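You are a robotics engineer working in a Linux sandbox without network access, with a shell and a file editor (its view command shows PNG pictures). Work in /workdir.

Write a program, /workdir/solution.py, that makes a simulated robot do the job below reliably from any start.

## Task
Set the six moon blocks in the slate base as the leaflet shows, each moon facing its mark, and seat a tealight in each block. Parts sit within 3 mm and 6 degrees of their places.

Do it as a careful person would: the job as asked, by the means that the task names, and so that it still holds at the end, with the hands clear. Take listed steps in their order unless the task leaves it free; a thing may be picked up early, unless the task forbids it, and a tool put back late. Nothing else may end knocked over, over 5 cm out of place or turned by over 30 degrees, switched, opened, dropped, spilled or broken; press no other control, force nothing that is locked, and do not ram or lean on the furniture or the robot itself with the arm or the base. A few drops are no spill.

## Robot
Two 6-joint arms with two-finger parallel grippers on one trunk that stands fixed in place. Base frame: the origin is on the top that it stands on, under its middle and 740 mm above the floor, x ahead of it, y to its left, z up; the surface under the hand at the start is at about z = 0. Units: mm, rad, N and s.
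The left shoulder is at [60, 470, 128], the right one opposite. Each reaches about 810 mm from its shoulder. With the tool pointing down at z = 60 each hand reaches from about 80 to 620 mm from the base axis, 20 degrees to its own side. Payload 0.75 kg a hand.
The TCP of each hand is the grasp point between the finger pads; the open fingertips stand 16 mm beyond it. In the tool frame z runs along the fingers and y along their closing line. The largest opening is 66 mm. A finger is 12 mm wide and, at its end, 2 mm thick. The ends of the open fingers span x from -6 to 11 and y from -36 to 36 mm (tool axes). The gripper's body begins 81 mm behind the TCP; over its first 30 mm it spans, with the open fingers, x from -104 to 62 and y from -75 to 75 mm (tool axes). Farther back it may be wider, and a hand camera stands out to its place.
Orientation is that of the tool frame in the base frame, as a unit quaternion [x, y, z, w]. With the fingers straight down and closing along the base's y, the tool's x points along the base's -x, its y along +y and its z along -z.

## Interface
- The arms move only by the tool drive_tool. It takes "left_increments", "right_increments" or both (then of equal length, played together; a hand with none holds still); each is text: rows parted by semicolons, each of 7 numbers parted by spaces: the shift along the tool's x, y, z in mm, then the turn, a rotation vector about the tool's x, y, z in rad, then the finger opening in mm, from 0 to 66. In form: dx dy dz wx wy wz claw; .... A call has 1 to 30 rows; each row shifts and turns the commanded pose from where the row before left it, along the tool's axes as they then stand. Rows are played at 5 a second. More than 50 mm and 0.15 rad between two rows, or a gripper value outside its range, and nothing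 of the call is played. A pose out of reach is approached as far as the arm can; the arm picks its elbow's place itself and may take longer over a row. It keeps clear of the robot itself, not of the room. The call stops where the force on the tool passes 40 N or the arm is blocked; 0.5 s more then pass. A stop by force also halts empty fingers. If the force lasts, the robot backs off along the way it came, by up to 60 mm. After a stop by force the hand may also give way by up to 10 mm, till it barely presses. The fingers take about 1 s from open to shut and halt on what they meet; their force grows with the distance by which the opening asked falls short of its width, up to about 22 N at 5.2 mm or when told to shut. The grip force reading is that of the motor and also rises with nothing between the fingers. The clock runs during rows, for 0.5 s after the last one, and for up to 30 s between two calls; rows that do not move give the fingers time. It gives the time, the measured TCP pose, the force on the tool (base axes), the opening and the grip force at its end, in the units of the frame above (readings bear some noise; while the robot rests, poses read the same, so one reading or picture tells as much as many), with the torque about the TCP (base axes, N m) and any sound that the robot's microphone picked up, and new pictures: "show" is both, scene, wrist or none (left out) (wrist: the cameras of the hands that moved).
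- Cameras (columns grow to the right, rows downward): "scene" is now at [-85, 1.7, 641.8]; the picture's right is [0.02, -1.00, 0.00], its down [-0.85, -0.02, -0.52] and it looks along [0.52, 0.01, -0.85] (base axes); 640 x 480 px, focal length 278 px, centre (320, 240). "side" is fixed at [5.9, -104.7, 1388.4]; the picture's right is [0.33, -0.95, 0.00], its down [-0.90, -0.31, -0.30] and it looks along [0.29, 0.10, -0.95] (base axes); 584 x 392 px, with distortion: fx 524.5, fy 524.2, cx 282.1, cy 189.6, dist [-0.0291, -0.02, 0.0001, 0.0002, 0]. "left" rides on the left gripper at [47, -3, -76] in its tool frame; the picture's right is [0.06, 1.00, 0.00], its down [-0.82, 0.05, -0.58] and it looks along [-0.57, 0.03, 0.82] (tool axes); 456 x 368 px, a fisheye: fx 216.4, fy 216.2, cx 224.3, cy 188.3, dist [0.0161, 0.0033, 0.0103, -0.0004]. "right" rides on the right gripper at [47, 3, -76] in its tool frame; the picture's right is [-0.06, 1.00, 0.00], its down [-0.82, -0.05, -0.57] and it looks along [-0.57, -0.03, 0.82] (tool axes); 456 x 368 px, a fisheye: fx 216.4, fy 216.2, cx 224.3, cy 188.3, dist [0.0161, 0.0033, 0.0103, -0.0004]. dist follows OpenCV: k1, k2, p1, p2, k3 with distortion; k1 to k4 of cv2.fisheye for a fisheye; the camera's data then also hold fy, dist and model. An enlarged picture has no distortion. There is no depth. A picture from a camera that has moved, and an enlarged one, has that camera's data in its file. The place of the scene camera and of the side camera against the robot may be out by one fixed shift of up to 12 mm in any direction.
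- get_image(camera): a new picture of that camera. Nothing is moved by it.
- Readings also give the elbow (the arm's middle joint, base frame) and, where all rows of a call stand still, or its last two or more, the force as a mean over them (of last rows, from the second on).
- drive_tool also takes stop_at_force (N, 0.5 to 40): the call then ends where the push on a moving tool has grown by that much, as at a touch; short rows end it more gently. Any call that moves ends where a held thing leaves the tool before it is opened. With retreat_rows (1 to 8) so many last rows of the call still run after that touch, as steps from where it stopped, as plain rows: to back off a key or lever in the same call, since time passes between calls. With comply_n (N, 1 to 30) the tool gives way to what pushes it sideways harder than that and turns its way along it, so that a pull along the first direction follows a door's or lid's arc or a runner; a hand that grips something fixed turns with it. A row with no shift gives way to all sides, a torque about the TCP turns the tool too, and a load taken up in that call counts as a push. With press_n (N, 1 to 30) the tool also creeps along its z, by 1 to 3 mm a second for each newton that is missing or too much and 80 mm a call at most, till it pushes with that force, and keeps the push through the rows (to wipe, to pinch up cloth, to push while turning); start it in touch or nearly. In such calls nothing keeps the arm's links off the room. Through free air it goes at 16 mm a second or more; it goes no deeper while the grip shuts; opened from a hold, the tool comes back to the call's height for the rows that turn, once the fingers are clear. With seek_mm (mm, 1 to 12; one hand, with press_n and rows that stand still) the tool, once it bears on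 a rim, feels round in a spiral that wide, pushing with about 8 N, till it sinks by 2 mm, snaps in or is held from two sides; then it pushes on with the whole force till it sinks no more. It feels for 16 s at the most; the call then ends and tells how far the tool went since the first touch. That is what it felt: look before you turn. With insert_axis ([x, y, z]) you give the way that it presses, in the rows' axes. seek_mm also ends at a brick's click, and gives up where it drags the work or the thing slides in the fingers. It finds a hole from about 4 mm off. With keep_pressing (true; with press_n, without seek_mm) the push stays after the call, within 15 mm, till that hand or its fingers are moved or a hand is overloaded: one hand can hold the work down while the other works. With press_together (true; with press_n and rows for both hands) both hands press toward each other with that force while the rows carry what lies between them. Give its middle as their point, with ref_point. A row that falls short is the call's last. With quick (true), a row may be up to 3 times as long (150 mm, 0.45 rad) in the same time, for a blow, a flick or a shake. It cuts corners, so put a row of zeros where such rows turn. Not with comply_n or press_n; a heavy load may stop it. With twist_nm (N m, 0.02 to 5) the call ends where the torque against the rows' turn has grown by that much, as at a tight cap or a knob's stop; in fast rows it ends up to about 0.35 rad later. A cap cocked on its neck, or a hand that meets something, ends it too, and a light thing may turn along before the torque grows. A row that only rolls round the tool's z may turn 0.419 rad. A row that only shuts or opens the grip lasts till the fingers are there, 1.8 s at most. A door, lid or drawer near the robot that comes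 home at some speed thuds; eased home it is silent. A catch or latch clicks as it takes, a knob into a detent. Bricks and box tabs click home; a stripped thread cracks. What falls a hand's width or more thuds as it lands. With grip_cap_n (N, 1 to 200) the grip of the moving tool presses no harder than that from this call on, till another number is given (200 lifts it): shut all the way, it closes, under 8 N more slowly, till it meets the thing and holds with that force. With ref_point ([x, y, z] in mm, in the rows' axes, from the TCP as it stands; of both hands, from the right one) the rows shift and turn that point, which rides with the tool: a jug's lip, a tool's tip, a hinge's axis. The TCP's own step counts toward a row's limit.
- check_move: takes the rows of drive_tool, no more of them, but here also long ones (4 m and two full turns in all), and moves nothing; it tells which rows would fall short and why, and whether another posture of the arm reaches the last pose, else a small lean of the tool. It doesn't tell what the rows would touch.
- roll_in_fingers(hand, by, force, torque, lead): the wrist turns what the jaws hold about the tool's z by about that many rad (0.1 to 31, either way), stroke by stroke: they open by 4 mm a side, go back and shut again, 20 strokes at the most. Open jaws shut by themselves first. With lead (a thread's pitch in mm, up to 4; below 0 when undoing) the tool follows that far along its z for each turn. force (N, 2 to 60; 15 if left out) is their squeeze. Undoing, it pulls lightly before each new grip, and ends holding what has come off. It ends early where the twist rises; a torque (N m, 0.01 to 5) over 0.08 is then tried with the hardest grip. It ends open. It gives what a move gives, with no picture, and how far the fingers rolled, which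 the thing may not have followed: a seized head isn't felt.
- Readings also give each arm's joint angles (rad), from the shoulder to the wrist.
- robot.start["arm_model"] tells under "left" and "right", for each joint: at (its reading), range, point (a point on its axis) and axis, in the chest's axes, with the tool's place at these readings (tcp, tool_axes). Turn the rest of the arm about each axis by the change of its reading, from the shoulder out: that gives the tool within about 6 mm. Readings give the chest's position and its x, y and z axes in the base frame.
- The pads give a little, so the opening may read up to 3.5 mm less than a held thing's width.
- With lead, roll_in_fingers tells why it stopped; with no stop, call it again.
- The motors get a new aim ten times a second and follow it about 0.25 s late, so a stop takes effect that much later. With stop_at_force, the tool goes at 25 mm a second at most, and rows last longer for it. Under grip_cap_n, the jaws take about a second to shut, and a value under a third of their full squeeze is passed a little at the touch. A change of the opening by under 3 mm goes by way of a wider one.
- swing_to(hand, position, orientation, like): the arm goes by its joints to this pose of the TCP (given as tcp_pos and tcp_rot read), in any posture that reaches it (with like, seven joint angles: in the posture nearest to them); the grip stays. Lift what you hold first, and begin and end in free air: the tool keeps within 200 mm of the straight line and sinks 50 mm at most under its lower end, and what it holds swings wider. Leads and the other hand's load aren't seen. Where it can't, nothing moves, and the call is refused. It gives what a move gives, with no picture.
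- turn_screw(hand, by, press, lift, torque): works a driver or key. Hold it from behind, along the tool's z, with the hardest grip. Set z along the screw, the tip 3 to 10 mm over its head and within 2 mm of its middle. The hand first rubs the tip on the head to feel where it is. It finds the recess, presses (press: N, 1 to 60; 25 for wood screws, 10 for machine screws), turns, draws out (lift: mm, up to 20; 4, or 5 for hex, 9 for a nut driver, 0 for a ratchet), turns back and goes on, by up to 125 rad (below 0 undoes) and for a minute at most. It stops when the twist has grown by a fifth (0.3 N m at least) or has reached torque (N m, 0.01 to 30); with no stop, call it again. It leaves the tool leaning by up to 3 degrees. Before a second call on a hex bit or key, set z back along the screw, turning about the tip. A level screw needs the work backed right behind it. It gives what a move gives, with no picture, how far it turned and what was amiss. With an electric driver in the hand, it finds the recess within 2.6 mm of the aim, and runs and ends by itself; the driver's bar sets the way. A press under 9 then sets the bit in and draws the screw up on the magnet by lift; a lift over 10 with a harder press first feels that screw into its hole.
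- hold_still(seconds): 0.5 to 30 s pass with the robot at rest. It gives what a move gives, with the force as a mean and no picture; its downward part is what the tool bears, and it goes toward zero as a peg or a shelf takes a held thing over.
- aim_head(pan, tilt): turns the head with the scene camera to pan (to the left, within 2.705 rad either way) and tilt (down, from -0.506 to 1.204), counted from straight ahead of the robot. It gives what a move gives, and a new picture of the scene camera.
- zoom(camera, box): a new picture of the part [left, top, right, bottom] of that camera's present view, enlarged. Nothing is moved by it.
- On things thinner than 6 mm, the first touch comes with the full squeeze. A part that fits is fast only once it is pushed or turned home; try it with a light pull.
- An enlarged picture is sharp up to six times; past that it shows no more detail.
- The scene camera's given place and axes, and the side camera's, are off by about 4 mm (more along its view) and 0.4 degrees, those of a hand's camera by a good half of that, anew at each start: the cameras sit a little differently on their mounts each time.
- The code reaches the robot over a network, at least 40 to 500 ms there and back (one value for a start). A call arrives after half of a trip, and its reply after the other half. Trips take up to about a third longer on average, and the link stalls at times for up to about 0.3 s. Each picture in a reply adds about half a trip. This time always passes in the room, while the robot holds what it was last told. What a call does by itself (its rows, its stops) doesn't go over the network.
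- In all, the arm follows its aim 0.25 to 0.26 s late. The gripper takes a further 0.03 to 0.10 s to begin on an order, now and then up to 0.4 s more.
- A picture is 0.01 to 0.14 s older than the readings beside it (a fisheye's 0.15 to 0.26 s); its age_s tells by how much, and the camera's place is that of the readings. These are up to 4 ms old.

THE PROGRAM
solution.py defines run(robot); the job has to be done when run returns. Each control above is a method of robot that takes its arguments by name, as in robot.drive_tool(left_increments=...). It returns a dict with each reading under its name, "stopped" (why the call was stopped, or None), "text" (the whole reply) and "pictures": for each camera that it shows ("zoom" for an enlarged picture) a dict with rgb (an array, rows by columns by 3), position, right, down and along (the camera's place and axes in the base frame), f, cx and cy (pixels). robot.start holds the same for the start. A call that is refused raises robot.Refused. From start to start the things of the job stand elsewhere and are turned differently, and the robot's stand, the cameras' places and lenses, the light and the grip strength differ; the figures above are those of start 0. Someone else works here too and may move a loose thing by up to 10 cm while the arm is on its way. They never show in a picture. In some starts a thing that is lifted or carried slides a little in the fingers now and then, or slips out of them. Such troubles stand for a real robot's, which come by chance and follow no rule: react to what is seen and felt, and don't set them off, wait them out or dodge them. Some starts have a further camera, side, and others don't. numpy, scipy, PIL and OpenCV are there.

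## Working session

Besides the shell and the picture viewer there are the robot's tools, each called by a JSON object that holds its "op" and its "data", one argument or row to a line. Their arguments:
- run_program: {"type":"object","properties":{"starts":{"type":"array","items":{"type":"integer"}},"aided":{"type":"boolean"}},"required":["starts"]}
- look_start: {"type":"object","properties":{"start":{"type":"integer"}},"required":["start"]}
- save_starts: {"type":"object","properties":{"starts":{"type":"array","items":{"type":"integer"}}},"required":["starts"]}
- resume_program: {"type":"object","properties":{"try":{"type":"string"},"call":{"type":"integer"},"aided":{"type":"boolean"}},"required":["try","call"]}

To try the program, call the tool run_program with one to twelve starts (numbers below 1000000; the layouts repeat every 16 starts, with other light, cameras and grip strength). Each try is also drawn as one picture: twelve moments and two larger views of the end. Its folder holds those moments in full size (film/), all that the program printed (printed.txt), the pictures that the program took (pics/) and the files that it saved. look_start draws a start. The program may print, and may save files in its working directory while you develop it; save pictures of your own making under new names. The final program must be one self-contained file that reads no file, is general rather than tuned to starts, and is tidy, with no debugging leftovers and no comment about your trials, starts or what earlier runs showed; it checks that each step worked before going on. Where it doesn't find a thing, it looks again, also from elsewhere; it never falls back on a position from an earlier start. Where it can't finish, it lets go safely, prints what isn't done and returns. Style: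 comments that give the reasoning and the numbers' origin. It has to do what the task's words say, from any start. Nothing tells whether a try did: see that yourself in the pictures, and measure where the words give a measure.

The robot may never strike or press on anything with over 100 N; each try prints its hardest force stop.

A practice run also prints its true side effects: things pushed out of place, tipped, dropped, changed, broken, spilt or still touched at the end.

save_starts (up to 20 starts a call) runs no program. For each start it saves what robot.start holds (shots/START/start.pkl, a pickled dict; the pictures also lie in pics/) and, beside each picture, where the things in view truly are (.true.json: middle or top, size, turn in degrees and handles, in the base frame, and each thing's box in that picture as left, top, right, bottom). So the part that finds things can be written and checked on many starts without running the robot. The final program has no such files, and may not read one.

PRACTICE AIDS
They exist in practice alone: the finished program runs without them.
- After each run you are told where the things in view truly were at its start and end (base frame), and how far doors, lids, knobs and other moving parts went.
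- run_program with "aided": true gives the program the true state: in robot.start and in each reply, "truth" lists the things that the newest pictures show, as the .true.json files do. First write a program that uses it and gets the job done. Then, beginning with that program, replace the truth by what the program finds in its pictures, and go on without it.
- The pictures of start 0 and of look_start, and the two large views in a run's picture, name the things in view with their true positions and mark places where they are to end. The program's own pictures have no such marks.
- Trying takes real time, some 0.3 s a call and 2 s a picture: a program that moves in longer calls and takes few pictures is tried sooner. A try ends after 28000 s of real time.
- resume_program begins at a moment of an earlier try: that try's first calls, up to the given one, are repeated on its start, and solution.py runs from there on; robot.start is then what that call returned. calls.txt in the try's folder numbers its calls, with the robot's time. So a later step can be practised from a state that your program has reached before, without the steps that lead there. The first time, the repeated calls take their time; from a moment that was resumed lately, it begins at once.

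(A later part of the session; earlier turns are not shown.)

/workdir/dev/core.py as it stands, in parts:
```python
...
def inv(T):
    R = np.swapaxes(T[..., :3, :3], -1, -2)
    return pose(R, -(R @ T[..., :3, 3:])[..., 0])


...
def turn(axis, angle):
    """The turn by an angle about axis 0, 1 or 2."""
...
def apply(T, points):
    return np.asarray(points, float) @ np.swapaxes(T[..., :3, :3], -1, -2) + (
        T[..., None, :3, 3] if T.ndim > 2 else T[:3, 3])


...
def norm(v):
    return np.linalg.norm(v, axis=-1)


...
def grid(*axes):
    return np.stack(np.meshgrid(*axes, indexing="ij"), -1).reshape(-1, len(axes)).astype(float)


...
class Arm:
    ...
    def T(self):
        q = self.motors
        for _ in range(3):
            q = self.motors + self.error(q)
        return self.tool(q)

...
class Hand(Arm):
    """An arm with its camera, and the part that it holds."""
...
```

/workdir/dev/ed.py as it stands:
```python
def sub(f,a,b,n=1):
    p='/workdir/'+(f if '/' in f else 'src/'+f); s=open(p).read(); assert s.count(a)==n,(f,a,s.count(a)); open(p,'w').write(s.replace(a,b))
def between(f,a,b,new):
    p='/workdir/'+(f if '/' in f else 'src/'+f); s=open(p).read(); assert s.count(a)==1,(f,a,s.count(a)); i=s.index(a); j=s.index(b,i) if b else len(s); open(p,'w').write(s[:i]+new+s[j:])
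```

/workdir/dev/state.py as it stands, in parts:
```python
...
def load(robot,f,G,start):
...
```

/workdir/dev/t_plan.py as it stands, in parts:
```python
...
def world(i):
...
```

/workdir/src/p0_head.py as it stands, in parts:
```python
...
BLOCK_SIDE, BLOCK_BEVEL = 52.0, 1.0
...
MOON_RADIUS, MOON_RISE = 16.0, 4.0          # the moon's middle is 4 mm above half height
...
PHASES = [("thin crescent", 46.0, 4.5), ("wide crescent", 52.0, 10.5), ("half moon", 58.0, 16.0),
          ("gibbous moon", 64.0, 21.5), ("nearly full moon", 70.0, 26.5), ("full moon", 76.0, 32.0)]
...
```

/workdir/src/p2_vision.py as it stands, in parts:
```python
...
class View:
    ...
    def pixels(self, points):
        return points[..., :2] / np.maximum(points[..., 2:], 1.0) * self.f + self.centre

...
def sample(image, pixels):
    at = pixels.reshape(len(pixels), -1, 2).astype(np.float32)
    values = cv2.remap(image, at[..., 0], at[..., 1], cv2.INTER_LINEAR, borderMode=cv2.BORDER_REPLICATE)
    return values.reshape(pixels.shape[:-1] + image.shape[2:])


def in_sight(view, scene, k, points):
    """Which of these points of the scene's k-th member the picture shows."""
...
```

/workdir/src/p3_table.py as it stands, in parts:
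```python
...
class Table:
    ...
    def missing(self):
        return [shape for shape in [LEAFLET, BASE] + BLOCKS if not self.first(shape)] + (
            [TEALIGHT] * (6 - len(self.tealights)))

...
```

```bash
cd /workdir; cat src/p7_job.py; cat dev/build.py dev/x_full.py dev/notes.py dev/state.py dev/t_plan.py dev/t_moon.py dev/ed.py dev/brief.py
```

```text
# ---------------------------------------------------------------- the job

def apart(thing, T):
    """How far a thing's corners are from where they would be at the pose T; a tealight may be turned."""
    points = thing.shape.corners if thing.shape in BLOCKS else [[0, 0, 0], [0, 0, thing.shape.height]]
    return norm(apply(thing.T, points) - apply(T, points)).max()


class Job:
    def __init__(self, robot):
        shoulders = [np.add(robot.start["chest position"], robot.start["arm_model"][hand]["point"][1])
                     for hand in ("left", "right")]
        self.table = Table(robot, shoulders)
        self.hands = [Hand(robot, hand, self.table) for hand in ("left", "right")]
        self.peeks = collections.Counter()
        self.lookouts = list(grid([300, 120, 480], [0, 250, -250, 430, -430], [20]))

    def park(self, *but):
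        for hand in self.hands:
            if hand not in but:
                hand.park()

    def visit(self, hands, point, distance, worth=lambda eyes: 0):
        """Brings the handier of these hands' cameras to look at a point."""
        hand, T = vantage(self.table, hands, point, distance, worth)
        self.park(hand)
        hand.shunned.append(T)
        hand.travel(T)
        return hand

    # ---- what is done

    def block_is_set(self, pocket):
        base, block = self.table.first(BASE), self.table.first(BLOCKS[pocket])
        return bool(base and block and block.moon_side() is not None
                    and apart(block, seat(base, pocket) @ turn(2, -block.moon_side() * np.pi / 2)) < 3.5)

    def tealight_in(self, block):
        return next((tealight for tealight in self.table.tealights if apart(tealight, recess(block)) < 2.7), None)

    def undone(self):
        blocks = [self.table.first(shape) for shape in BLOCKS]
        return ([f"the {shape.name} is not set" for k, shape in enumerate(BLOCKS) if not self.block_is_set(k)]
                + [f"the {shape.name} has no tealight" for shape, block in zip(BLOCKS, blocks)
                   if not (block and self.tealight_in(block))])

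    # ---- single steps

    def practise(self, hand):
        """Two looks at the base show an arm the errors of its readings."""
        base = self.table.first(BASE)
        near_end = min((seat(base, pocket)[:3, 3] for pocket in (0, 5)), key=lambda end: norm(end - hand.shoulder))
        self.visit([hand], base.middle if hand.lessons else near_end, 280).look()

    def look_around(self):
        """Looks for what the scene camera can't see, from one more place above the table."""
        if not self.lookouts:
            raise GivingUp(f"the {self.table.missing()[0].name} is nowhere to be seen")
        self.visit(self.hands, self.lookouts.pop(0), 300).look()

    def find_moon(self, block):
        """Looks at the sides that have not been seen, or else turns the block round."""
        if block.moon.max() < -0.1 or np.sort(block.moon)[-2] >= 0.1:
            block.moon[:] = 0
        unseen = -(block.T @ turn(2, np.flatnonzero(block.moon > -0.45) * np.pi / 2))[:, :3, 1]

        def worth(eyes):
            return 5 * np.clip(unit(eyes - block.middle) @ unseen.T - 0.25, 0, 0.3).sum(1) / 0.3

        self.peeks[block] += 1
        if self.peeks[block] % 4:
            self.visit(self.hands, block.middle, 200, worth).inspect(block)
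            note("peek", dict(moon=block.moon))
        else:
            spot = self.table.free_spots(block)[0]
            facing = np.arctan2(-spot[1], -spot[0]) - np.arctan2(*unseen[0, 1::-1])
            self.move(block, None, flat(*spot, yaw_of(block.T) + facing))

    def move(self, thing, target, destination):
        hand, grasp, end, final = Planner(self.table, self.hands, thing).plan(destination)
        self.park(hand)
        shunned = hand.shunned
        hand.shunned = shunned + [thing.T @ grasp, end @ grasp]
        hand.pick(thing, grasp)
        if final and target:
            relative = inv(target.T) @ end
            hand.place(target, lambda: target.T @ relative)
        else:
            hand.put_down(end)
        hand.shunned = shunned
        hand.park()
        self.table.survey(thing)

    def next_tealight(self):
        """Pairs loose tealights with empty blocks so that few need a detour; gives the first pair."""
        table = self.table
        blocks = [table.first(shape) for shape in BLOCKS]
        loose = [tealight for tealight in table.tealights if tealight not in map(self.tealight_in, blocks)]
        empty = [block for block in blocks if not self.tealight_in(block)]
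        if not loose:
            return None, None

        def ease(tealight, T):
            planner = Planner(table, self.hands, tealight)
            return planner.costs(planner.alike(T)).reshape(-1, 2, 4, len(TILTS)).min((0, 2))

        takes = [ease(tealight, tealight.T) for tealight in loose]
        gives = [ease(loose[0], recess(block)) for block in empty]
        costs = np.array([[min((take + give).min(), 8.0) for give in gives] for take in takes])
        k, j = min(zip(*linear_sum_assignment(costs)), key=lambda pair: pair[1])
        return loose[k], empty[j]

    def step(self):
        """Does the next thing that the map shows to be left, in the leaflet's order."""
        table, base = self.table, self.table.first(BASE)
        if not base:
            return self.look_around()
        for hand in self.hands:
            if len(hand.lessons) < 2:
                return self.practise(hand)
        for pocket, shape in enumerate(BLOCKS):
            if not self.block_is_set(pocket):
                block = table.first(shape)
                if not block:
                    return self.look_around()
                if block.moon_side() is None:
                    return self.find_moon(block)
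                return self.move(block, base, seat(base, pocket) @ turn(2, -block.moon_side() * np.pi / 2))
        tealight, block = self.next_tealight()
        if not tealight:
            return self.look_around()
        self.move(tealight, block, recess(block))

    def empty(self, hand):
        """Sets what a hand still holds on the nearest free spot that suits its grip."""
        spots = (shift(*self.table.free_spots(hand.held).T)[:, None] @ TURNS).reshape(-1, 4, 4)
        tools = spots @ inv(hand.grip)
        costs = (np.maximum(hand.strain(tools), hand.strain(shift(z=HOVER) @ tools))
                 + 2 * norm(hand.joints(tools) - hand.motors))
        best = np.argsort(costs)[:100]
        best = best[np.argmin(costs[best] + crowding(self.table, tools[best], FULL_OPENING, hand.held))]
        hand.shunned.append(tools[best])
        hand.put_down(spots[best])

    def recover(self):
        """Empties the hands, parks them and looks at the table afresh."""
        for hand in self.hands:
            if hand.holding():
                self.empty(hand)
            elif hand.held:
                self.table.things.remove(hand.held)
                hand.held = None
            if hand.opening == 0:
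                hand.let_go()
        self.park()
        self.table.survey()

    def work(self):
        self.park()
        self.table.first_survey()
        for hand in self.hands:
            hand.find_mount()
        self.go_on()

    def go_on(self):
        troubled = False
        for _ in range(70):
            note("step", locals())
            try:
                if troubled:
                    self.recover()
                troubled = False
                if not self.undone():
                    break
                self.step()
            except Trouble as trouble:
                print(trouble)
                troubled = True
        self.park()
        print("; ".join(self.undone()) or "All six blocks are set, each with its tealight.")


def run(robot):
    Job(robot).work()
import glob,sys
parts=sorted(glob.glob('/workdir/src/p*.py'))
src=''.join(open(p).read() for p in parts).rstrip()+'\n'
open('/workdir/dev/core.py','w').write(src)
if len(sys.argv)>1:
    if sys.argv[1]=='final': open('/workdir/solution.py','w').write(src)
    else: open('/workdir/solution.py','w').write(src+'\n\n'+open(sys.argv[1]).read())
print(len(src.splitlines()),'lines')
import sys, time, traceback; sys.path.insert(0,'/workdir/dev')
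from rec import Rec, compare
import notes; notes.G=globals(); note=notes.note
run0=run
def run(robot):
    import builtins
    rb=Rec(robot); t0=time.time(); f=open('notes.txt','w'); p0=builtins.print
    def p(*a,**k): p0(*a,**k,file=f,flush=True)
    def both(*a,**k): p0(*a,**k); p('###',*a,**k)
    notes.print=p; globals()['print']=both
    try: run0(rb)
    except BaseException: both(traceback.format_exc()[-700:])
    finally: rb.save(); import pickle; pickle.dump(notes.LOOKS,open('looks.pkl','wb'))
    both('real %.0f cpu %.0f'%(time.time()-t0,time.process_time()))
"""dev only: logging hooks"""
import numpy as np, cv2, time
np.set_printoptions(precision=2, suppress=True, linewidth=200)
G={}
cnt=[0]; LOOKS=[]
def deg(x): return np.r_[x[:3],np.degrees(x[3:6])]
def draw(view, scenes, fit, n=0, sc=1):
    im=np.clip(view.rgb*view.mat,0,255).astype(np.uint8)[:,:,::-1].copy()
    im=cv2.resize(im,None,fx=sc,fy=sc,interpolation=cv2.INTER_CUBIC)
    _,cam,mem,_=scenes(fit.x)[n]
    for (m,k),(edges,at,right,w) in getattr(fit,'marks',{}).items():
        if m!=n: continue
        p=view.pixels(G['apply'](G['inv'](cam)@mem[k][1],edges[:,:3])); r=((p-at)*right).sum(1)
        for a,b,c in zip(p,r,w):
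            cv2.circle(im,tuple(int(v) for v in np.rint((a+.5)*sc-.5)),1,(0,255,0) if abs(b)<1.2 and c>0 else (0,0,255),-1)
    return im
def clock(h): return getattr(h.robot,'last',{}).get('clock',0)
def note(kind,L):
    s=L.get('self'); inv,untwist=G['inv'],G['untwist']
    if kind=='look':
        f=L['fit']; cnt[0]+=1; th=L['things']; t=L['target']; r=s.robot
        tr=[x for x in r.log[-1][2].get('truth',[]) if s.held and x['name'].split()[-1] in s.held.shape.name]
        if tr: c=min((np.array(x['centre']) for x in tr),key=lambda c:np.linalg.norm(c-L['guess'][:3,3]))
        print(f"  L{cnt[0]} t{clock(s)} {s.hand[0]}{' WIDE' if L['widened'] else ''} at {L['guess'][:3,3].round(0)} dT",deg(f.x[:6]).round(1),'sup %d/%d'%(sum(f.found.values()),sum(f.seen.values())),
              'tgt %.2f %s'%(f.support(0,unseen=-1), (f.x[12:15]*[1,1,57.3]).round(1)) if t else '', 'held %.2f %s'%(f.support(len(th),unseen=-1),deg(f.x[6:12]).round(1)) if s.held else '',
              'tru-tcp %s'%(c-r.last[s.hand+'_tcp_pos']).round(0) if tr else '')
        import state; S=state.shapes(G)
        LOOKS.append(dict(call=len(r.log)-1,n=cnt[0],hand=s.hand,guess=L['guess'],mount=s.mount,mat=s.mat,width=s.width,held=s.held and S.index(s.held.shape),grip=s.grip,x=f.x,things=[(S.index(x.shape),x.T) for x in th]))
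        if G.get('SAVE',True): cv2.imwrite('look%03d.jpg'%cnt[0],draw(L['view'],f.scenes,f))
    elif kind in('line_up','entered'):
        g=L['goal'](); T=s.T; P=s.grip if s.held else G['shift'](z=16)
        e=(T@P)[:3,3]-(g@P)[:3,3]; r=np.degrees(untwist(T@inv(g))[3:])
        print('    ',kind,'off %.2f'%L.get('off',L.get('height')),e,r,'sag',(s.sag*1000).round(0).tolist(),'F',s.robot.last[s.hand+'_contact_force'])
    elif kind=='gripped':
        print('    gripped w',s.width,'grip err',deg(untwist(inv(s.T)@L['thing'].T@L['grasp'])))
    elif kind=='plan':
        b=L['best']; print('plan',s.thing.shape.name,'direct %.1f'%L['cost'],'best %.1f'%b[0],b[1].hand,'final' if b[4] else 'via %s'%b[3][:2,3],'tilt %.0f'%(180-np.degrees(G['lean_of'](b[2]))))
    elif kind in ('check','closeup'):
        sup=L['support']; th=L['thing']
        if kind=='closeup' or sup is None or sup<.8 or L['moved']>1.5: print('  ',kind,th.shape.name,th.middle.round(0),'sup',sup and round(sup,2),(L['T']-th.T)[:2,3],'%.1f'%np.degrees(G['yaw_of'](L['T']@inv(th.T))))
    elif kind=='identify':
        if G.get('VERB'): print('   ident',L['shape'].name,L['thing'].middle.round(0),L['support'])
    elif kind=='step':
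        import state; n=len(s.table.robot.log)-1; state.save(s,'state%04d.pkl'%n,G,L['troubled']); print('-- call',n+G.get('CALL0',0),'t',clock(s.hands[0]),'missing',[x.name for x in s.table.missing()]); s.table.robot.save()if G.get('EVERY') else 0
    else: print(kind,{k:v for k,v in L.items() if k!='self'})
"""dev only: saves and restores the job's state"""
import pickle, numpy as np
def shapes(G): return [G['LEAFLET'],G['BASE'],G['TEALIGHT']]+G['BLOCKS']
def save(job,f,G,troubled):
    tb=job.table; S=shapes(G)
    d=dict(things=[(S.index(t.shape),t.T,t.moon) for t in tb.things],correction=tb.correction,mat=tb.mat,troubled=troubled,
      hands=[{k:(tb.things.index(v) if k=='held' and v else v) for k,v in h.__dict__.items() if k not in('robot','table')} for h in job.hands])
    pickle.dump(d,open(f,'wb'))
def load(robot,f,G,start):
    d=pickle.load(open(f,'rb')); S=shapes(G); now=robot.start; robot.start=start
    job=G['Job'](robot); robot.start=now; tb=job.table
    for k,T,m in d['things']:
        t=G['Thing'](S[k],T); t.moon=m; tb.things.append(t)
    tb.correction,tb.mat=d['correction'],d['mat']
    for h,x in zip(job.hands,d['hands']):
        h.__dict__.update(x); h.held=None if h.held is None else tb.things[h.held]
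    return job,d['troubled']
import sys,time,pickle,json,glob; sys.path.insert(0,'/workdir/dev')
import core; from core import *
import notes; notes.G=vars(core); core.note=notes.note
class R: pass
def world(i):
    rb=R(); rb.start=pickle.load(open(f'/workdir/shots/{i}/start.pkl','rb'))
    tr={}
    for f in glob.glob(f'/workdir/shots/{i}/pics/*.true.json'):
        j=json.load(open(f)); j=j if isinstance(j,list) else j['things']
        for t in j: tr[(t['name'],tuple(t['centre']))]=t
    tb=Table(rb,[np.array([60,470,128.]),np.array([60,-470,128.])])
    for t in tr.values():
        T=flat(*t['centre'][:2],np.radians(t['yaw'])); n=t['name']
        if n=='leaflet': tb.things.append(Thing(LEAFLET,T@shift(y=-83)))
        elif n=='slate base': tb.things.append(Thing(BASE,T))
        elif n=='unlit tealight': tb.things.append(Thing(TEALIGHT,T))
        elif 'moon block' in n: tb.things.append(Thing([b for b in BLOCKS if n.startswith(b.name[:-6])][0],T))
    return rb,tb
if __name__=='__main__':
  for i in map(int,sys.argv[1:]):
    rb,tb=world(i); print('== start',i,[m.name for m in tb.missing()])
    hands=[Hand(rb,h,tb) for h in ('left','right')]; base=tb.first(BASE); t0=time.time()
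    for k in range(6):
        th=tb.first(BLOCKS[k]); final=False
        while th and not final:
            h,G,end,final=Planner(tb,hands,th).plan(seat(base,k)); th.T=end
    for k in range(6):
        b=tb.first(BLOCKS[k]); c=[t for t in tb.tealights if t.T[2,3]<5]
        if not b or not c: continue
        th=min(c,key=lambda t:norm(t.middle-b.middle)); final=False
        while not final:
            h,G,end,final=Planner(tb,hands,th).plan(recess(b)); th.T=end
    print(time.time()-t0)
import sys,pickle; sys.path.insert(0,'/workdir/dev')
import core; from core import *
import state; S=state.shapes(vars(core)); rows=[]; crops=[]
for run in sys.argv[1:]:
    log=pickle.load(open(f'/workdir/runs/{run}/log.pkl','rb')); Ls=pickle.load(open(f'/workdir/runs/{run}/looks.pkl','rb'))
    for l in Ls:
        o=log[l['call']][2]; view=View(o['pictures']['zoom'],l['mat']); x=l['x']; T0=l['guess']@twist(x[:6]); cam=T0@l['mount']
        mem=[(S[k],slid(T,x[12+3*i:15+3*i]) if i<3 else T) for i,(k,T) in enumerate(l['things'])]
        if l['held']: mem.append((S[l['held']],T0@slipped(x[6:12])@l['grip']))
        mem+=[(FingerShape(s,l['width']),T0) for s in (-1,1)]
        scene=[(s,inv(cam)@T) for s,T in mem]
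        for k,(shape,T) in enumerate(scene):
            if shape not in BLOCKS: continue
            tr=[t for t in o.get('truth',[]) if t['name'].startswith(shape.name[:-6]) and 'block' in t['name']]
            if not tr: continue
            good=int(round((tr[0]['yaw']-np.degrees(yaw_of(mem[k][1])))/90))%4
            ev=moon_evidence(view,scene,k,cam[2,:3])
            for side in np.flatnonzero(ev):
                g=grid(np.arange(30,-30,-.5),np.arange(-30,30,.5)); P=np.c_[g[:,1],np.full(len(g),-26),g[:,0]+shape.height/2+4]
                F=T@turn(2,side*np.pi/2); im=sample(view.rgb,view.pixels(apply(F,P)).reshape(120,120,2))
                eye=inv(F)[:3,3]-[0,-26,shape.height/2+4]
                rows.append(dict(run=run,n=l['n'],phase=shape.phase,moon=side==good,ev=ev[side],cos=-eye[1]/norm(eye),px=view.f*-eye[1]/norm(eye)**2,im=im,mat=view.mat))
pickle.dump(rows,open('/tmp/moon.pkl','wb'))
bad=[r for r in rows if (r['ev']>0)!=r['moon']]
print(len(rows),sum(r['moon'] for r in rows),'bad',len(bad),'missed',sum(r['moon'] for r in bad))
ims=[]
for r in bad[:40]:
    im=np.clip(r['im']*r['mat'],0,255).astype(np.uint8)[:,:,::-1].copy(); cv2.putText(im,'%s %d p%d'%(r['run'][9:],r['n'],r['phase']),(1,10),0,.35,(255,255,255)); cv2.putText(im,'%.1f c%.2f'%(r['ev'],r['cos']),(1,116),0,.35,(255,255,255)); ims.append(im)
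while len(ims)%10 or not ims: ims.append(np.zeros((120,120,3),np.uint8))
cv2.imwrite('/tmp/m.png',np.vstack([np.hstack(ims[i:i+10]) for i in range(0,len(ims),10)]))
def sub(f,a,b,n=1):
    p='/workdir/'+(f if '/' in f else 'src/'+f); s=open(p).read(); assert s.count(a)==n,(f,a,s.count(a)); open(p,'w').write(s.replace(a,b))
def between(f,a,b,new):
    p='/workdir/'+(f if '/' in f else 'src/'+f); s=open(p).read(); assert s.count(a)==1,(f,a,s.count(a)); i=s.index(a); j=s.index(b,i) if b else len(s); open(p,'w').write(s[:i]+new+s[j:])
import sys,re
for r in sys.argv[1:]:
    L=open('/workdir/runs/%s/notes.txt'%r).read().split('\n'); out=[]; cur=None
    for l in L:
        if l.startswith('plan'): cur=[l.replace(' block','').replace('direct','d').replace('best','b')]; out.append(cur)
        elif l.startswith('###') and not l.startswith('### real') or l.startswith(('peek','mount')): out.append([l[:110]]); 
        elif cur is not None:
            m=re.match(r'\s+(line_up|entered) off (\S+)',l)
            if m: cur.append(m[1][0]+'%.1f'%float(m[2]))
            elif 'gripped' in l: cur.append('G')
            elif 'WIDE' in l: cur.append('W')
            elif l.strip().startswith('closeup'): cur.append('c'+re.search(r'sup (\S+)',l)[1])
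    print('==',r); print('\n'.join(' '.join(c) for c in out))
```

```bash
cd /workdir; ls runs | tr '\n' ' '; ls -la /tmp/*.py /tmp/moon.pkl 2>/dev/null | tail -20; nproc; free -g | head -2; cat dev/rec.py
```

```text
002_start0 003_start0 004_start0 005_start0 006_start0 007_start0 008_start0 009_start0 010_start0 010_start1 011_start0 012_start1 012_start2 013_start1 014_start2 014_start3 014_start4 014_start5 014_start6 014_start7 014_start8 014_start9 -rw-r--r-- 1 agent agent     1409 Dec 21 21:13 /tmp/a.py
-rw-r--r-- 1 agent agent 83011937 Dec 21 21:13 /tmp/moon.pkl
-rw-r--r-- 1 agent agent     1676 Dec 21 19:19 /tmp/t.py
2
               total        used        free      shared  buff/cache   available
Mem:               3           0           2           0           1           3
"""dev only: wraps robot, records every call and reply"""
import pickle, time, numpy as np
from scipy.spatial.transform import Rotation as Rot
class Rec:
    def __init__(s, robot):
        s.r = robot; s.start = robot.start; s.Refused = robot.Refused; s.log = [('start', {}, robot.start)]; s.last = robot.start
    def __getattr__(s, n):
        f = getattr(s.r, n)
        def g(**k):
            t=time.time()
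            o = f(**k); o['_real']=time.time()-t; s.log.append((n, k, o))
            if 'left_tcp_pos' in o: s.last = o
            return o
        return g
    def save(s, name='log.pkl'):
        pickle.dump(s.log, open(name, 'wb'))
def proj(p, X):
    d = np.asarray(X, float) - p['position']
    return np.array([p['cx'] + p['f'] * (d @ p['right']) / (d @ p['along']), p['cy'] + p['f'] * (d @ p['down']) / (d @ p['along'])])
def rows_to(pos, R, tp, tR, w, step=30, ang=0.12, hold=0):
    dv = np.asarray(tp) - pos
    rv = (R.inv() * tR).as_rotvec()
    n = int(max(1, np.ceil(np.linalg.norm(dv) / step), np.ceil(np.linalg.norm(rv) / ang)))
    rows = []
    for i in range(n):
        Ri = R * Rot.from_rotvec(rv * i / n)
        rows.append(list(Ri.inv().apply(dv / n)) + list(rv / n) + [w])
    rows += [[0]*6+[w]]*hold
    return '; '.join(' '.join('%.4f' % v for v in r) for r in rows)
DOWN = Rot.from_quat([0, 1, 0, 0])
def ori(yaw=0, pitch=0):
    return Rot.from_euler('z', yaw, degrees=True) * DOWN * Rot.from_euler('y', pitch, degrees=True)
class Replay:
    """serves a recorded log; zooms are matched by nearest box"""
    class Refused(Exception): pass
    def __init__(s, f, loose=False):
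        s.log = pickle.load(open(f, 'rb')) if isinstance(f,str) else f; s.start = s.log[0][2]; s.i = 0; s.loose=loose
    def __getattr__(s, n):
        def g(**k):
            if s.loose and n=='zoom':
                c=[e for e in s.log[s.i:s.i+40] if e[0]=='zoom' and e[1]['camera']==k['camera']]
                return min(c,key=lambda e:np.abs(np.array(e[1]['box'])-k['box']).sum())[2]
            s.i += 1
            while s.log[s.i][0] != n: s.i += 1
            return s.log[s.i][2]
        return g
def compare(tb, truth):
    out=[]
    for th in tb.things:
        c=[t for t in truth if t['name'].split()[-1] in th.shape.name and (('block' not in t['name']) or t['name'].startswith(th.shape.name[:-6]))]
        if not c: continue
        t=min(c,key=lambda t:np.linalg.norm(np.array(t['centre'])-th.middle))
        yaw=np.degrees(np.arctan2(th.T[1,0],th.T[0,0])); s=th.moon_side() if 'block' in t['name'] else 0
        d=(yaw+90*(s or 0)-t['yaw']+180)%360-180
        if s is None: d=(d+45)%90-45
        out.append((th.shape.name,th.middle-t['centre'],0 if 'tea' in t['name'] else d,s,th.moon))
    return out
```

```bash
cd /workdir; cat /tmp/a.py; du -sh runs; df -h /workdir | tail -1
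```

```text
import sys,pickle; sys.path.insert(0,'/workdir/dev')
from core import *
rows=pickle.load(open('/tmp/moon.pkl','rb')); F=[]
for r in rows:
    lit=PHASES[r['phase']][2]; w=min(lit,9)
    rise,part=grid(np.linspace(-.55,.55,9),[.35,.5,.65]).T
    rim=16*np.sqrt(1-rise**2)
    patch=np.c_[rim-part*w*np.sqrt(1-rise**2),rise*16]; plain=np.c_[rim+4.5,rise*16]
    f=lambda P: sample(r['im'],np.c_[(P[:,0]+30)*2,(30-P[:,1])*2][None])[0]
    wood=f(plain); best=[]
    for a in (-1.5,0,1.5):
        m=f(patch+[a,0]); sh=lambda c:c[:,1]/(c[:,0]+c[:,2]+.02)
        best.append((1-np.median(m[:,1]/wood[:,1]),1-np.median(sh(m)/sh(wood)),np.median(sh(m))))
    b=np.array(best); F.append([r['moon'],lit*r['px'],r['cos'],b[:,0].max(),b[:,1].max(),b[:,2].min(),r['phase']])
F=np.array(F,float)
im=np.full((500,1500,3),255,np.uint8)
for f in F:
    c=(0,0,255) if f[0] else (255,0,0); rad=2 if f[1]>5 else 5
    cv2.circle(im,(int(150+f[3]*400),int(380-f[4]*700)),rad,c,1)
    cv2.circle(im,(int(520+f[2]*400),int(380-f[4]*700)),rad,c,1)
    cv2.circle(im,(int(1020+f[2]*400),int(490-(f[5]-.1)*1100)),rad,c,1)
for v in (0,.1,.2,.3): cv2.line(im,(0,int(380-v*700)),(1000,int(380-v*700)),(200,200,200))
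for v in (0,.2,.4,.6): cv2.line(im,(int(150+v*400),0),(int(150+v*400),500),(200,200,200))
cv2.imwrite('/tmp/m.png',im)
for m in (1,0): print(m,np.percentile(F[F[:,0]==m][:,3:6],[0,2,10,50,90,98,100],axis=0).T.round(2))
2.0G	runs
/dev/vda        252G  3.5G   78G   5% /
```

```bash
cd /workdir; cat > /tmp/e.py <<'EOF'
import sys; sys.path.insert(0,'/workdir/dev')
from ed import *
between('p2_vision.py','    # The lit part lies between the disc','',r'''    # Every moon is lit along its disc's right rim. That strip is compared with the wood just outside.
    lit = PHASES[shape.phase][2]
    rise, part = grid(np.linspace(-0.55, 0.55, 9), [0.35, 0.5, 0.65]).T
    patch = np.c_[(MOON_RADIUS - part * min(lit, 9)) * np.sqrt(1 - rise ** 2), rise * MOON_RADIUS]
    plain = np.c_[MOON_RADIUS * np.sqrt(1 - rise ** 2) + 4.5, patch[:, 1]]
    spots = np.vstack([plain] + [patch + [aside, 0] for aside in (-1.5, 0, 1.5)])
    spots = np.insert(spots + [0, shape.height / 2 + MOON_RISE], 1, -BLOCK_SIDE / 2, 1)
    for side in range(4):
        face = turn(2, side * np.pi / 2)
        eye = inv(T @ face)[:3, 3] - spots[0]
        sharpness = lit * view.f * -eye[1] / norm(eye) ** 2       # the lit part's width in pixels
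        points = apply(face, spots)
        seen = in_sight(view, scene, k, points).reshape(4, -1).all(0)
        if -eye[1] < 0.2 * norm(eye) or sharpness < 2.5 or seen.mean() < 0.5:
            continue
        red, green, blue = np.moveaxis(sample(view.rgb, view.pixels(apply(T, points))).reshape(4, -1, 3)[:, seen], 2, 0)
        if np.median(red[0] / (green[0] + 0.05)) > 1.3:
            # A shadow darkens the wood as much as a moon does, but changes its share of green by under
            # 6 %, a moon by over 20 %. Blur can wipe out a narrow moon, so then its lack tells little.
            wood, *moon = green / (red + blue + 0.02)
            sign = np.clip((1 - np.median(moon / wood, 1).min() - 0.09) / 0.05, -1, 1)
            evidence[side] = sign * np.clip(sharpness / 4 if sign > 0 else sharpness / 3 - 1, 0, 1)
    return evidence
''')
EOF
python3 /tmp/e.py; python3 dev/build.py; time python3 dev/t_moon.py 012_start1 014_start2 014_start3 014_start4 014_start5 014_start6 014_start7 014_start8; python3 - <<'EOF'
import pickle,numpy as np
r=pickle.load(open('/tmp/moon.pkl','rb'))
for m in (True,False):
    e=np.array([x['ev'] for x in r if x['moon']==m]); print(m,len(e),np.histogram(e,[-1.01,-.9,-.45,-.1,0,.1,.45,.9,1.01])[0])
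EOF
```

```text
1545 lines
True 128 [  0   0   0   0   0   0  26 102]
False 352 [186  83  47  11   7  10   6   2]Traceback (most recent call last):
  File "/workdir/dev/t_moon.py", line 8, in <module>
    mem=[(S[k],slid(T,x[12+3*i:15+3*i]) if i<3 else T) for i,(k,T) in enumerate(l['things'])]
               ~~~~^^^^^^^^^^^^^^^^^^^^
  File "/workdir/dev/core.py", line 96, in slid
    return flat(T[0, 3] + v[..., 0], T[1, 3] + v[..., 1], v[..., 2]) @ shift(-T[0, 3], -T[1, 3]) @ T
                          ~^^^^^^^^
IndexError: index 0 is out of bounds for axis 0 with size 0

real	0m1.253s
user	0m0.764s
sys	0m0.655s
```

```bash
cd /workdir; time python3 dev/t_moon.py 014_start2 014_start3 014_start4 014_start5 014_start6 014_start7 014_start8; python3 - <<'EOF'
import pickle,numpy as np
r=pickle.load(open('/tmp/moon.pkl','rb'))
for m in (True,False):
    e=np.array([x['ev'] for x in r if x['moon']==m]); print(m,len(e),np.histogram(e,[-1.01,-.9,-.45,-.1,0,.1,.45,.9,1.01])[0])
EOF
```

```text
467 132 bad 9 missed 9
True 132 [  0   0   3   6   1   0  10 112]
False 335 [245  49  31  10   0   0   0   0]
real	0m23.094s
user	0m21.529s
sys	0m1.607s
```

View /tmp/m.png

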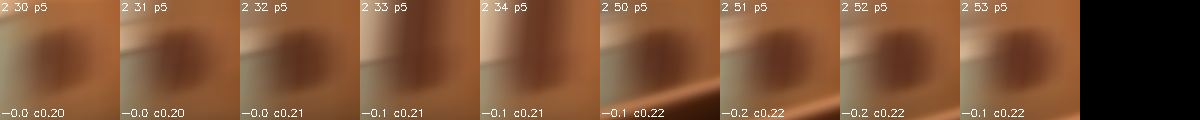

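```bash
cd /workdir; cat > /tmp/e.py <<'EOF'
import sys; sys.path.insert(0,'/workdir/dev')
from ed import *
sub('p2_vision.py',"        sharpness = lit * view.f * -eye[1] / norm(eye) ** 2       # the lit part's width in pixels\n","        sharpness = min(lit, 16) * view.f * -eye[1] / norm(eye) ** 2      # the lit part's width in pixels\n")
EOF
python3 /tmp/e.py; python3 dev/build.py; python3 dev/t_moon.py 014_start2 014_start3 014_start4 014_start5 014_start6 014_start7 014_start8; python3 - <<'EOF'
import pickle,numpy as np
r=pickle.load(open('/tmp/moon.pkl','rb'))
for m in (True,False):
    e=np.array([x['ev'] for x in r if x['moon']==m]); print(m,len(e),np.histogram(e,[-1.01,-.9,-.45,-.1,0,.1,.45,.9,1.01])[0])
EOF
cat dev/t_survey.py; python3 dev/t_survey.py 014_start2 014_start3 014_start4 014_start5 014_start6 014_start7 014_start8 2>&1 | grep -v tealight | head -80
```

```text
1545 lines
450 122 bad 0 missed 0
True 122 [  0   0   0   0   1   0  15 106]
False 328 [211  63  42  12   0   0   0   0]
import sys,pickle,copy,time; sys.path.insert(0,'/workdir/dev')
import core; from core import *
from rec import *
core.note=lambda *a:None
np.set_printoptions(precision=1,suppress=True,linewidth=200)
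for run in sys.argv[1:]:
    run,*dz=run.split(':'); log=pickle.load(open('/workdir/runs/%s/log.pkl'%run,'rb'))[:70]
    for n,a,o in log:
        for p in o.get('pictures',{}).values():
            if dz and a.get('camera')=='scene': p['position']=np.add(p['position'],[0,0,float(dz[0])])
    rb=Replay(log,loose=True); job=Job(rb); tb=job.table; t=time.time()
    tb.first_survey(); c=compare(tb,rb.start['truth'])
    E=np.array([x[1] for x in c if x[0]!='leaflet']); m=np.median(E,0)
    print(run,dz,'%.0fs'%(time.time()-t),'missing',[s.name for s in tb.missing()],'shift',m,'corr',untwist(tb.correction)[2].round(1),'leaf',[x[1]-m for x in c if x[0]=='leaflet'],
      'worst %.1f'%norm(E-m).max(),'yaw %.1f'%max(abs(x[2]) for x in c),'moons',sum(x[3] is not None for x in c if 'block' in x[0]))
014_start2 [] 8s missing [] shift [-4.7 -2.   0. ] corr 9.7 leaf [array([-9.2,  1.6, -1.9])] worst 2.5 yaw 0.7 moons 3
014_start3 [] 7s missing [] shift [3.2 1.8 0. ] corr 15.1 leaf [array([-9.2,  3.8, -1.9])] worst 2.6 yaw 0.8 moons 2
014_start4 [] 6s missing [] shift [-0.2 -4.7  0. ] corr 11.1 leaf [array([-10.1,   0.5,  -1.9])] worst 3.6 yaw 0.8 moons 2
014_start5 [] 6s missing [] shift [-1.5 -5.1  0. ] corr 8.7 leaf [array([-8.1, -4.2, -1.9])] worst 2.0 yaw 0.4 moons 1
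014_start6 [] 6s missing [] shift [-4.5  0.6  0. ] corr 7.4 leaf [array([-9.5,  3.7, -1.9])] worst 2.1 yaw 0.7 moons 2
014_start7 [] 7s missing [] shift [-1.  3.  0.] corr 12.4 leaf [array([-8.5, -2.6, -1.9])] worst 2.4 yaw 0.7 moons 1
014_start8 [] 6s missing [] shift [-4.8 -0.8  0. ] corr 8.5 leaf [array([-9.6,  3.3, -1.9])] worst 1.5 yaw 0.5 moons 2
```

```bash
cd /workdir; grep -n -B3 -A2 "no longer" runs/01*/notes.txt | cut -c1-200 | head -60; python3 - <<'EOF'
import sys; sys.path.insert(0,'dev')
from t_plan import *
for i in range(16):
    rb,tb=world(i); hands=[Hand(rb,h,tb) for h in ('left','right')]
    print(i,[ (h.motors.round(2).tolist(), h.T[:3,3].round(0).tolist()) for h in hands], [m.name for m in tb.missing()])
EOF
```

```text
runs/012_start2/notes.txt-11--- call 30 t 48.0 missing []
runs/012_start2/notes.txt-12-  L5 t55.2 r at [ 345. -224.   78.] dT [ 4.16 -0.7  -0.4   0.06  0.59  0.04] sd [0.2 0.1 0.2] sup 131/269 ('tgt 0.03', array([ 0.02, -0.03,  0.  ])) 
runs/012_start2/notes.txt-13-  L6 t55.2 r WIDE at [ 345. -224.   78.] dT [ 4.16 -0.7  -0.4   0.06  0.59  0.04] sd [0.2 0.1 0.2] sup 134/269 ('tgt 0.06', array([ 0.05, -0.08,  0.  ])) 
runs/012_start2/notes.txt:14:### the thin crescent block is no longer where it was
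runs/012_start2/notes.txt-15--- call 32 t 55.2 missing []
runs/012_start2/notes.txt-16-   check thin crescent block [ 252. -247.   23.] sup 0.0 [0. 0.] -0.0
--
runs/012_start2/notes.txt-107-  L43 t317.8 r at [431.  34. 148.] dT [ 1.96  1.53  0.21 -0.08  0.24 -0.31] sd [0.2 0.2 0.4] sup 207/214 ('tgt 1.00', array([-0.19,  0.04,  0.02])) ('held 0.94', array([-
runs/012_start2/notes.txt-108-  L44 t321.5 r at [428.  39.  85.] dT [-0.41 -0.63  0.17  0.16  0.05 -0.08] sd [0.1 0.2 0.2] sup 176/184 ('tgt -1.00', array([-0.02,  0.  ,  0.  ])) ('held 0.96', array([
runs/012_start2/notes.txt-109-  L45 t321.5 r WIDE at [428.  39.  85.] dT [-0.41 -0.64  0.16  0.15  0.06 -0.07] sd [0.1 0.2 0.2] sup 175/184 ('tgt -1.00', array([-0.02,  0.  ,  0.01])) ('held 0.95', ar
runs/012_start2/notes.txt:110:### the slate base is no longer where it was
runs/012_start2/notes.txt-111--- call 157 t 321.5 missing []
runs/012_start2/notes.txt-112-### Traceback (most recent call last):
--
runs/014_start2/notes.txt-81-plan gibbous moon block direct 2.0 best 2.0 left final tilt 30
runs/014_start2/notes.txt-82-  L35 t270.0 l at [313. 192. 104.] dT [ 1.3 -1.5 -0.2 -0.5 -0.3 -0.2] sup 35/153 tgt 0.02 [-0.  -0.1 -0. ]  
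runs/014_start2/notes.txt-83-  L36 t270.0 l WIDE at [313. 192. 104.] dT [ 6.1 -4.   0.5 -1.1 -2.2 -1.1] sup 36/151 tgt 0.04 [-0.1 -0.   0. ]  
runs/014_start2/notes.txt:84:### the gibbous moon block is no longer where it was
runs/014_start2/notes.txt-85--- call 129 t 270.0 missing []
runs/014_start2/notes.txt-86-   check gibbous moon block [313. 201.  32.] sup 0.22 [-0.52 -0.27] -0.9
0 [([-0.73, 0.21, 1.35, -0.0, 1.59, -0.73], [370.0, 191.0, 211.0]), ([0.96, 0.58, 0.77, 0.0, 1.8, 0.96], [348.0, -56.0, 209.0])] []
1 [([-0.91, 0.29, 1.24, 0.0, 1.62, -0.9], [330.0, 124.0, 211.0]), ([0.9, 0.24, 1.31, -0.0, 1.61, 0.9], [325.0, -136.0, 210.0])] []
2 [([-0.88, 0.11, 1.38, -0.0, 1.66, -0.87], [309.0, 171.0, 243.0]), ([0.91, 0.29, 1.23, 0.0, 1.63, 0.9], [331.0, -122.0, 212.0])] []
3 [([-0.65, -0.08, 1.32, 0.0, 1.92, -0.65], [311.0, 280.0, 331.0]), ([0.0, -0.07, 1.73, -0.0, 1.49, 0.0], [395.0, -470.0, 203.0])] []
4 [([-0.38, 0.17, 1.41, 0.0, 1.58, -0.38], [437.0, 318.0, 211.0]), ([0.94, 0.44, 1.02, 0.0, 1.7, 0.93], [341.0, -87.0, 210.0])] []
5 [([-0.93, 0.4, 1.07, 0.0, 1.68, -0.93], [339.0, 96.0, 210.0]), ([0.86, 0.02, 1.36, 0.0, 1.77, 0.86], [292.0, -197.0, 282.0])] []
6 [([-0.93, 0.43, 0.86, 0.0, 1.86, -0.92], [338.0, 98.0, 257.0]), ([0.9, 0.25, 1.3, 0.0, 1.61, 0.89], [326.0, -133.0, 211.0])] []
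7 [([-0.98, 0.67, 0.62, -0.0, 1.87, -0.97], [350.0, 41.0, 210.0]), ([0.71, 0.11, 1.49, -0.0, 1.56, 0.7], [356.0, -217.0, 212.0])] []
8 [([-0.88, 0.12, 1.36, 0.0, 1.68, -0.87], [309.0, 170.0, 248.0]), ([0.94, 0.46, 0.9, -0.0, 1.79, 0.93], [343.0, -84.0, 232.0])] []
9 [([-1.13, 0.83, 0.31, -0.0, 2.01, -1.12], [288.0, -11.0, 210.0]), ([0.39, -0.09, 1.54, -0.0, 1.7, 0.39], [363.0, -345.0, 268.0])] []
10 [([-0.66, -0.04, 1.46, 0.0, 1.74, -0.66], [327.0, 261.0, 278.0]), ([0.95, 0.5, 0.92, -0.0, 1.74, 0.94], [345.0, -74.0, 210.0])] []
11 [([-0.88, 0.15, 1.2, 0.0, 1.8, -0.87], [312.0, 166.0, 279.0]), ([1.07, 0.34, 1.17, 0.0, 1.65, 1.06], [279.0, -75.0, 211.0])] []
12 [([-0.74, 0.23, 1.33, 0.0, 1.6, -0.73], [373.0, 186.0, 211.0]), ([0.95, 0.51, 0.9, 0.0, 1.75, 0.94], [345.0, -71.0, 210.0])] []
13 [([-0.89, 0.2, 1.15, -0.0, 1.8, -0.88], [318.0, 153.0, 274.0]), ([0.88, 0.13, 1.36, 0.0, 1.68, 0.87], [310.0, -167.0, 245.0])] []
14 [([-0.98, 0.76, 0.46, -0.0, 1.95, -0.98], [351.0, 31.0, 209.0]), ([0.65, -0.08, 1.34, -0.0, 1.89, 0.65], [314.0, -277.0, 324.0])] []
15 [([-0.9, 0.26, 1.29, -0.0, 1.61, -0.9], [327.0, 132.0, 210.0]), ([0.88, 0.17, 1.18, 0.0, 1.81, 0.87], [314.0, -163.0, 281.0])] []
```

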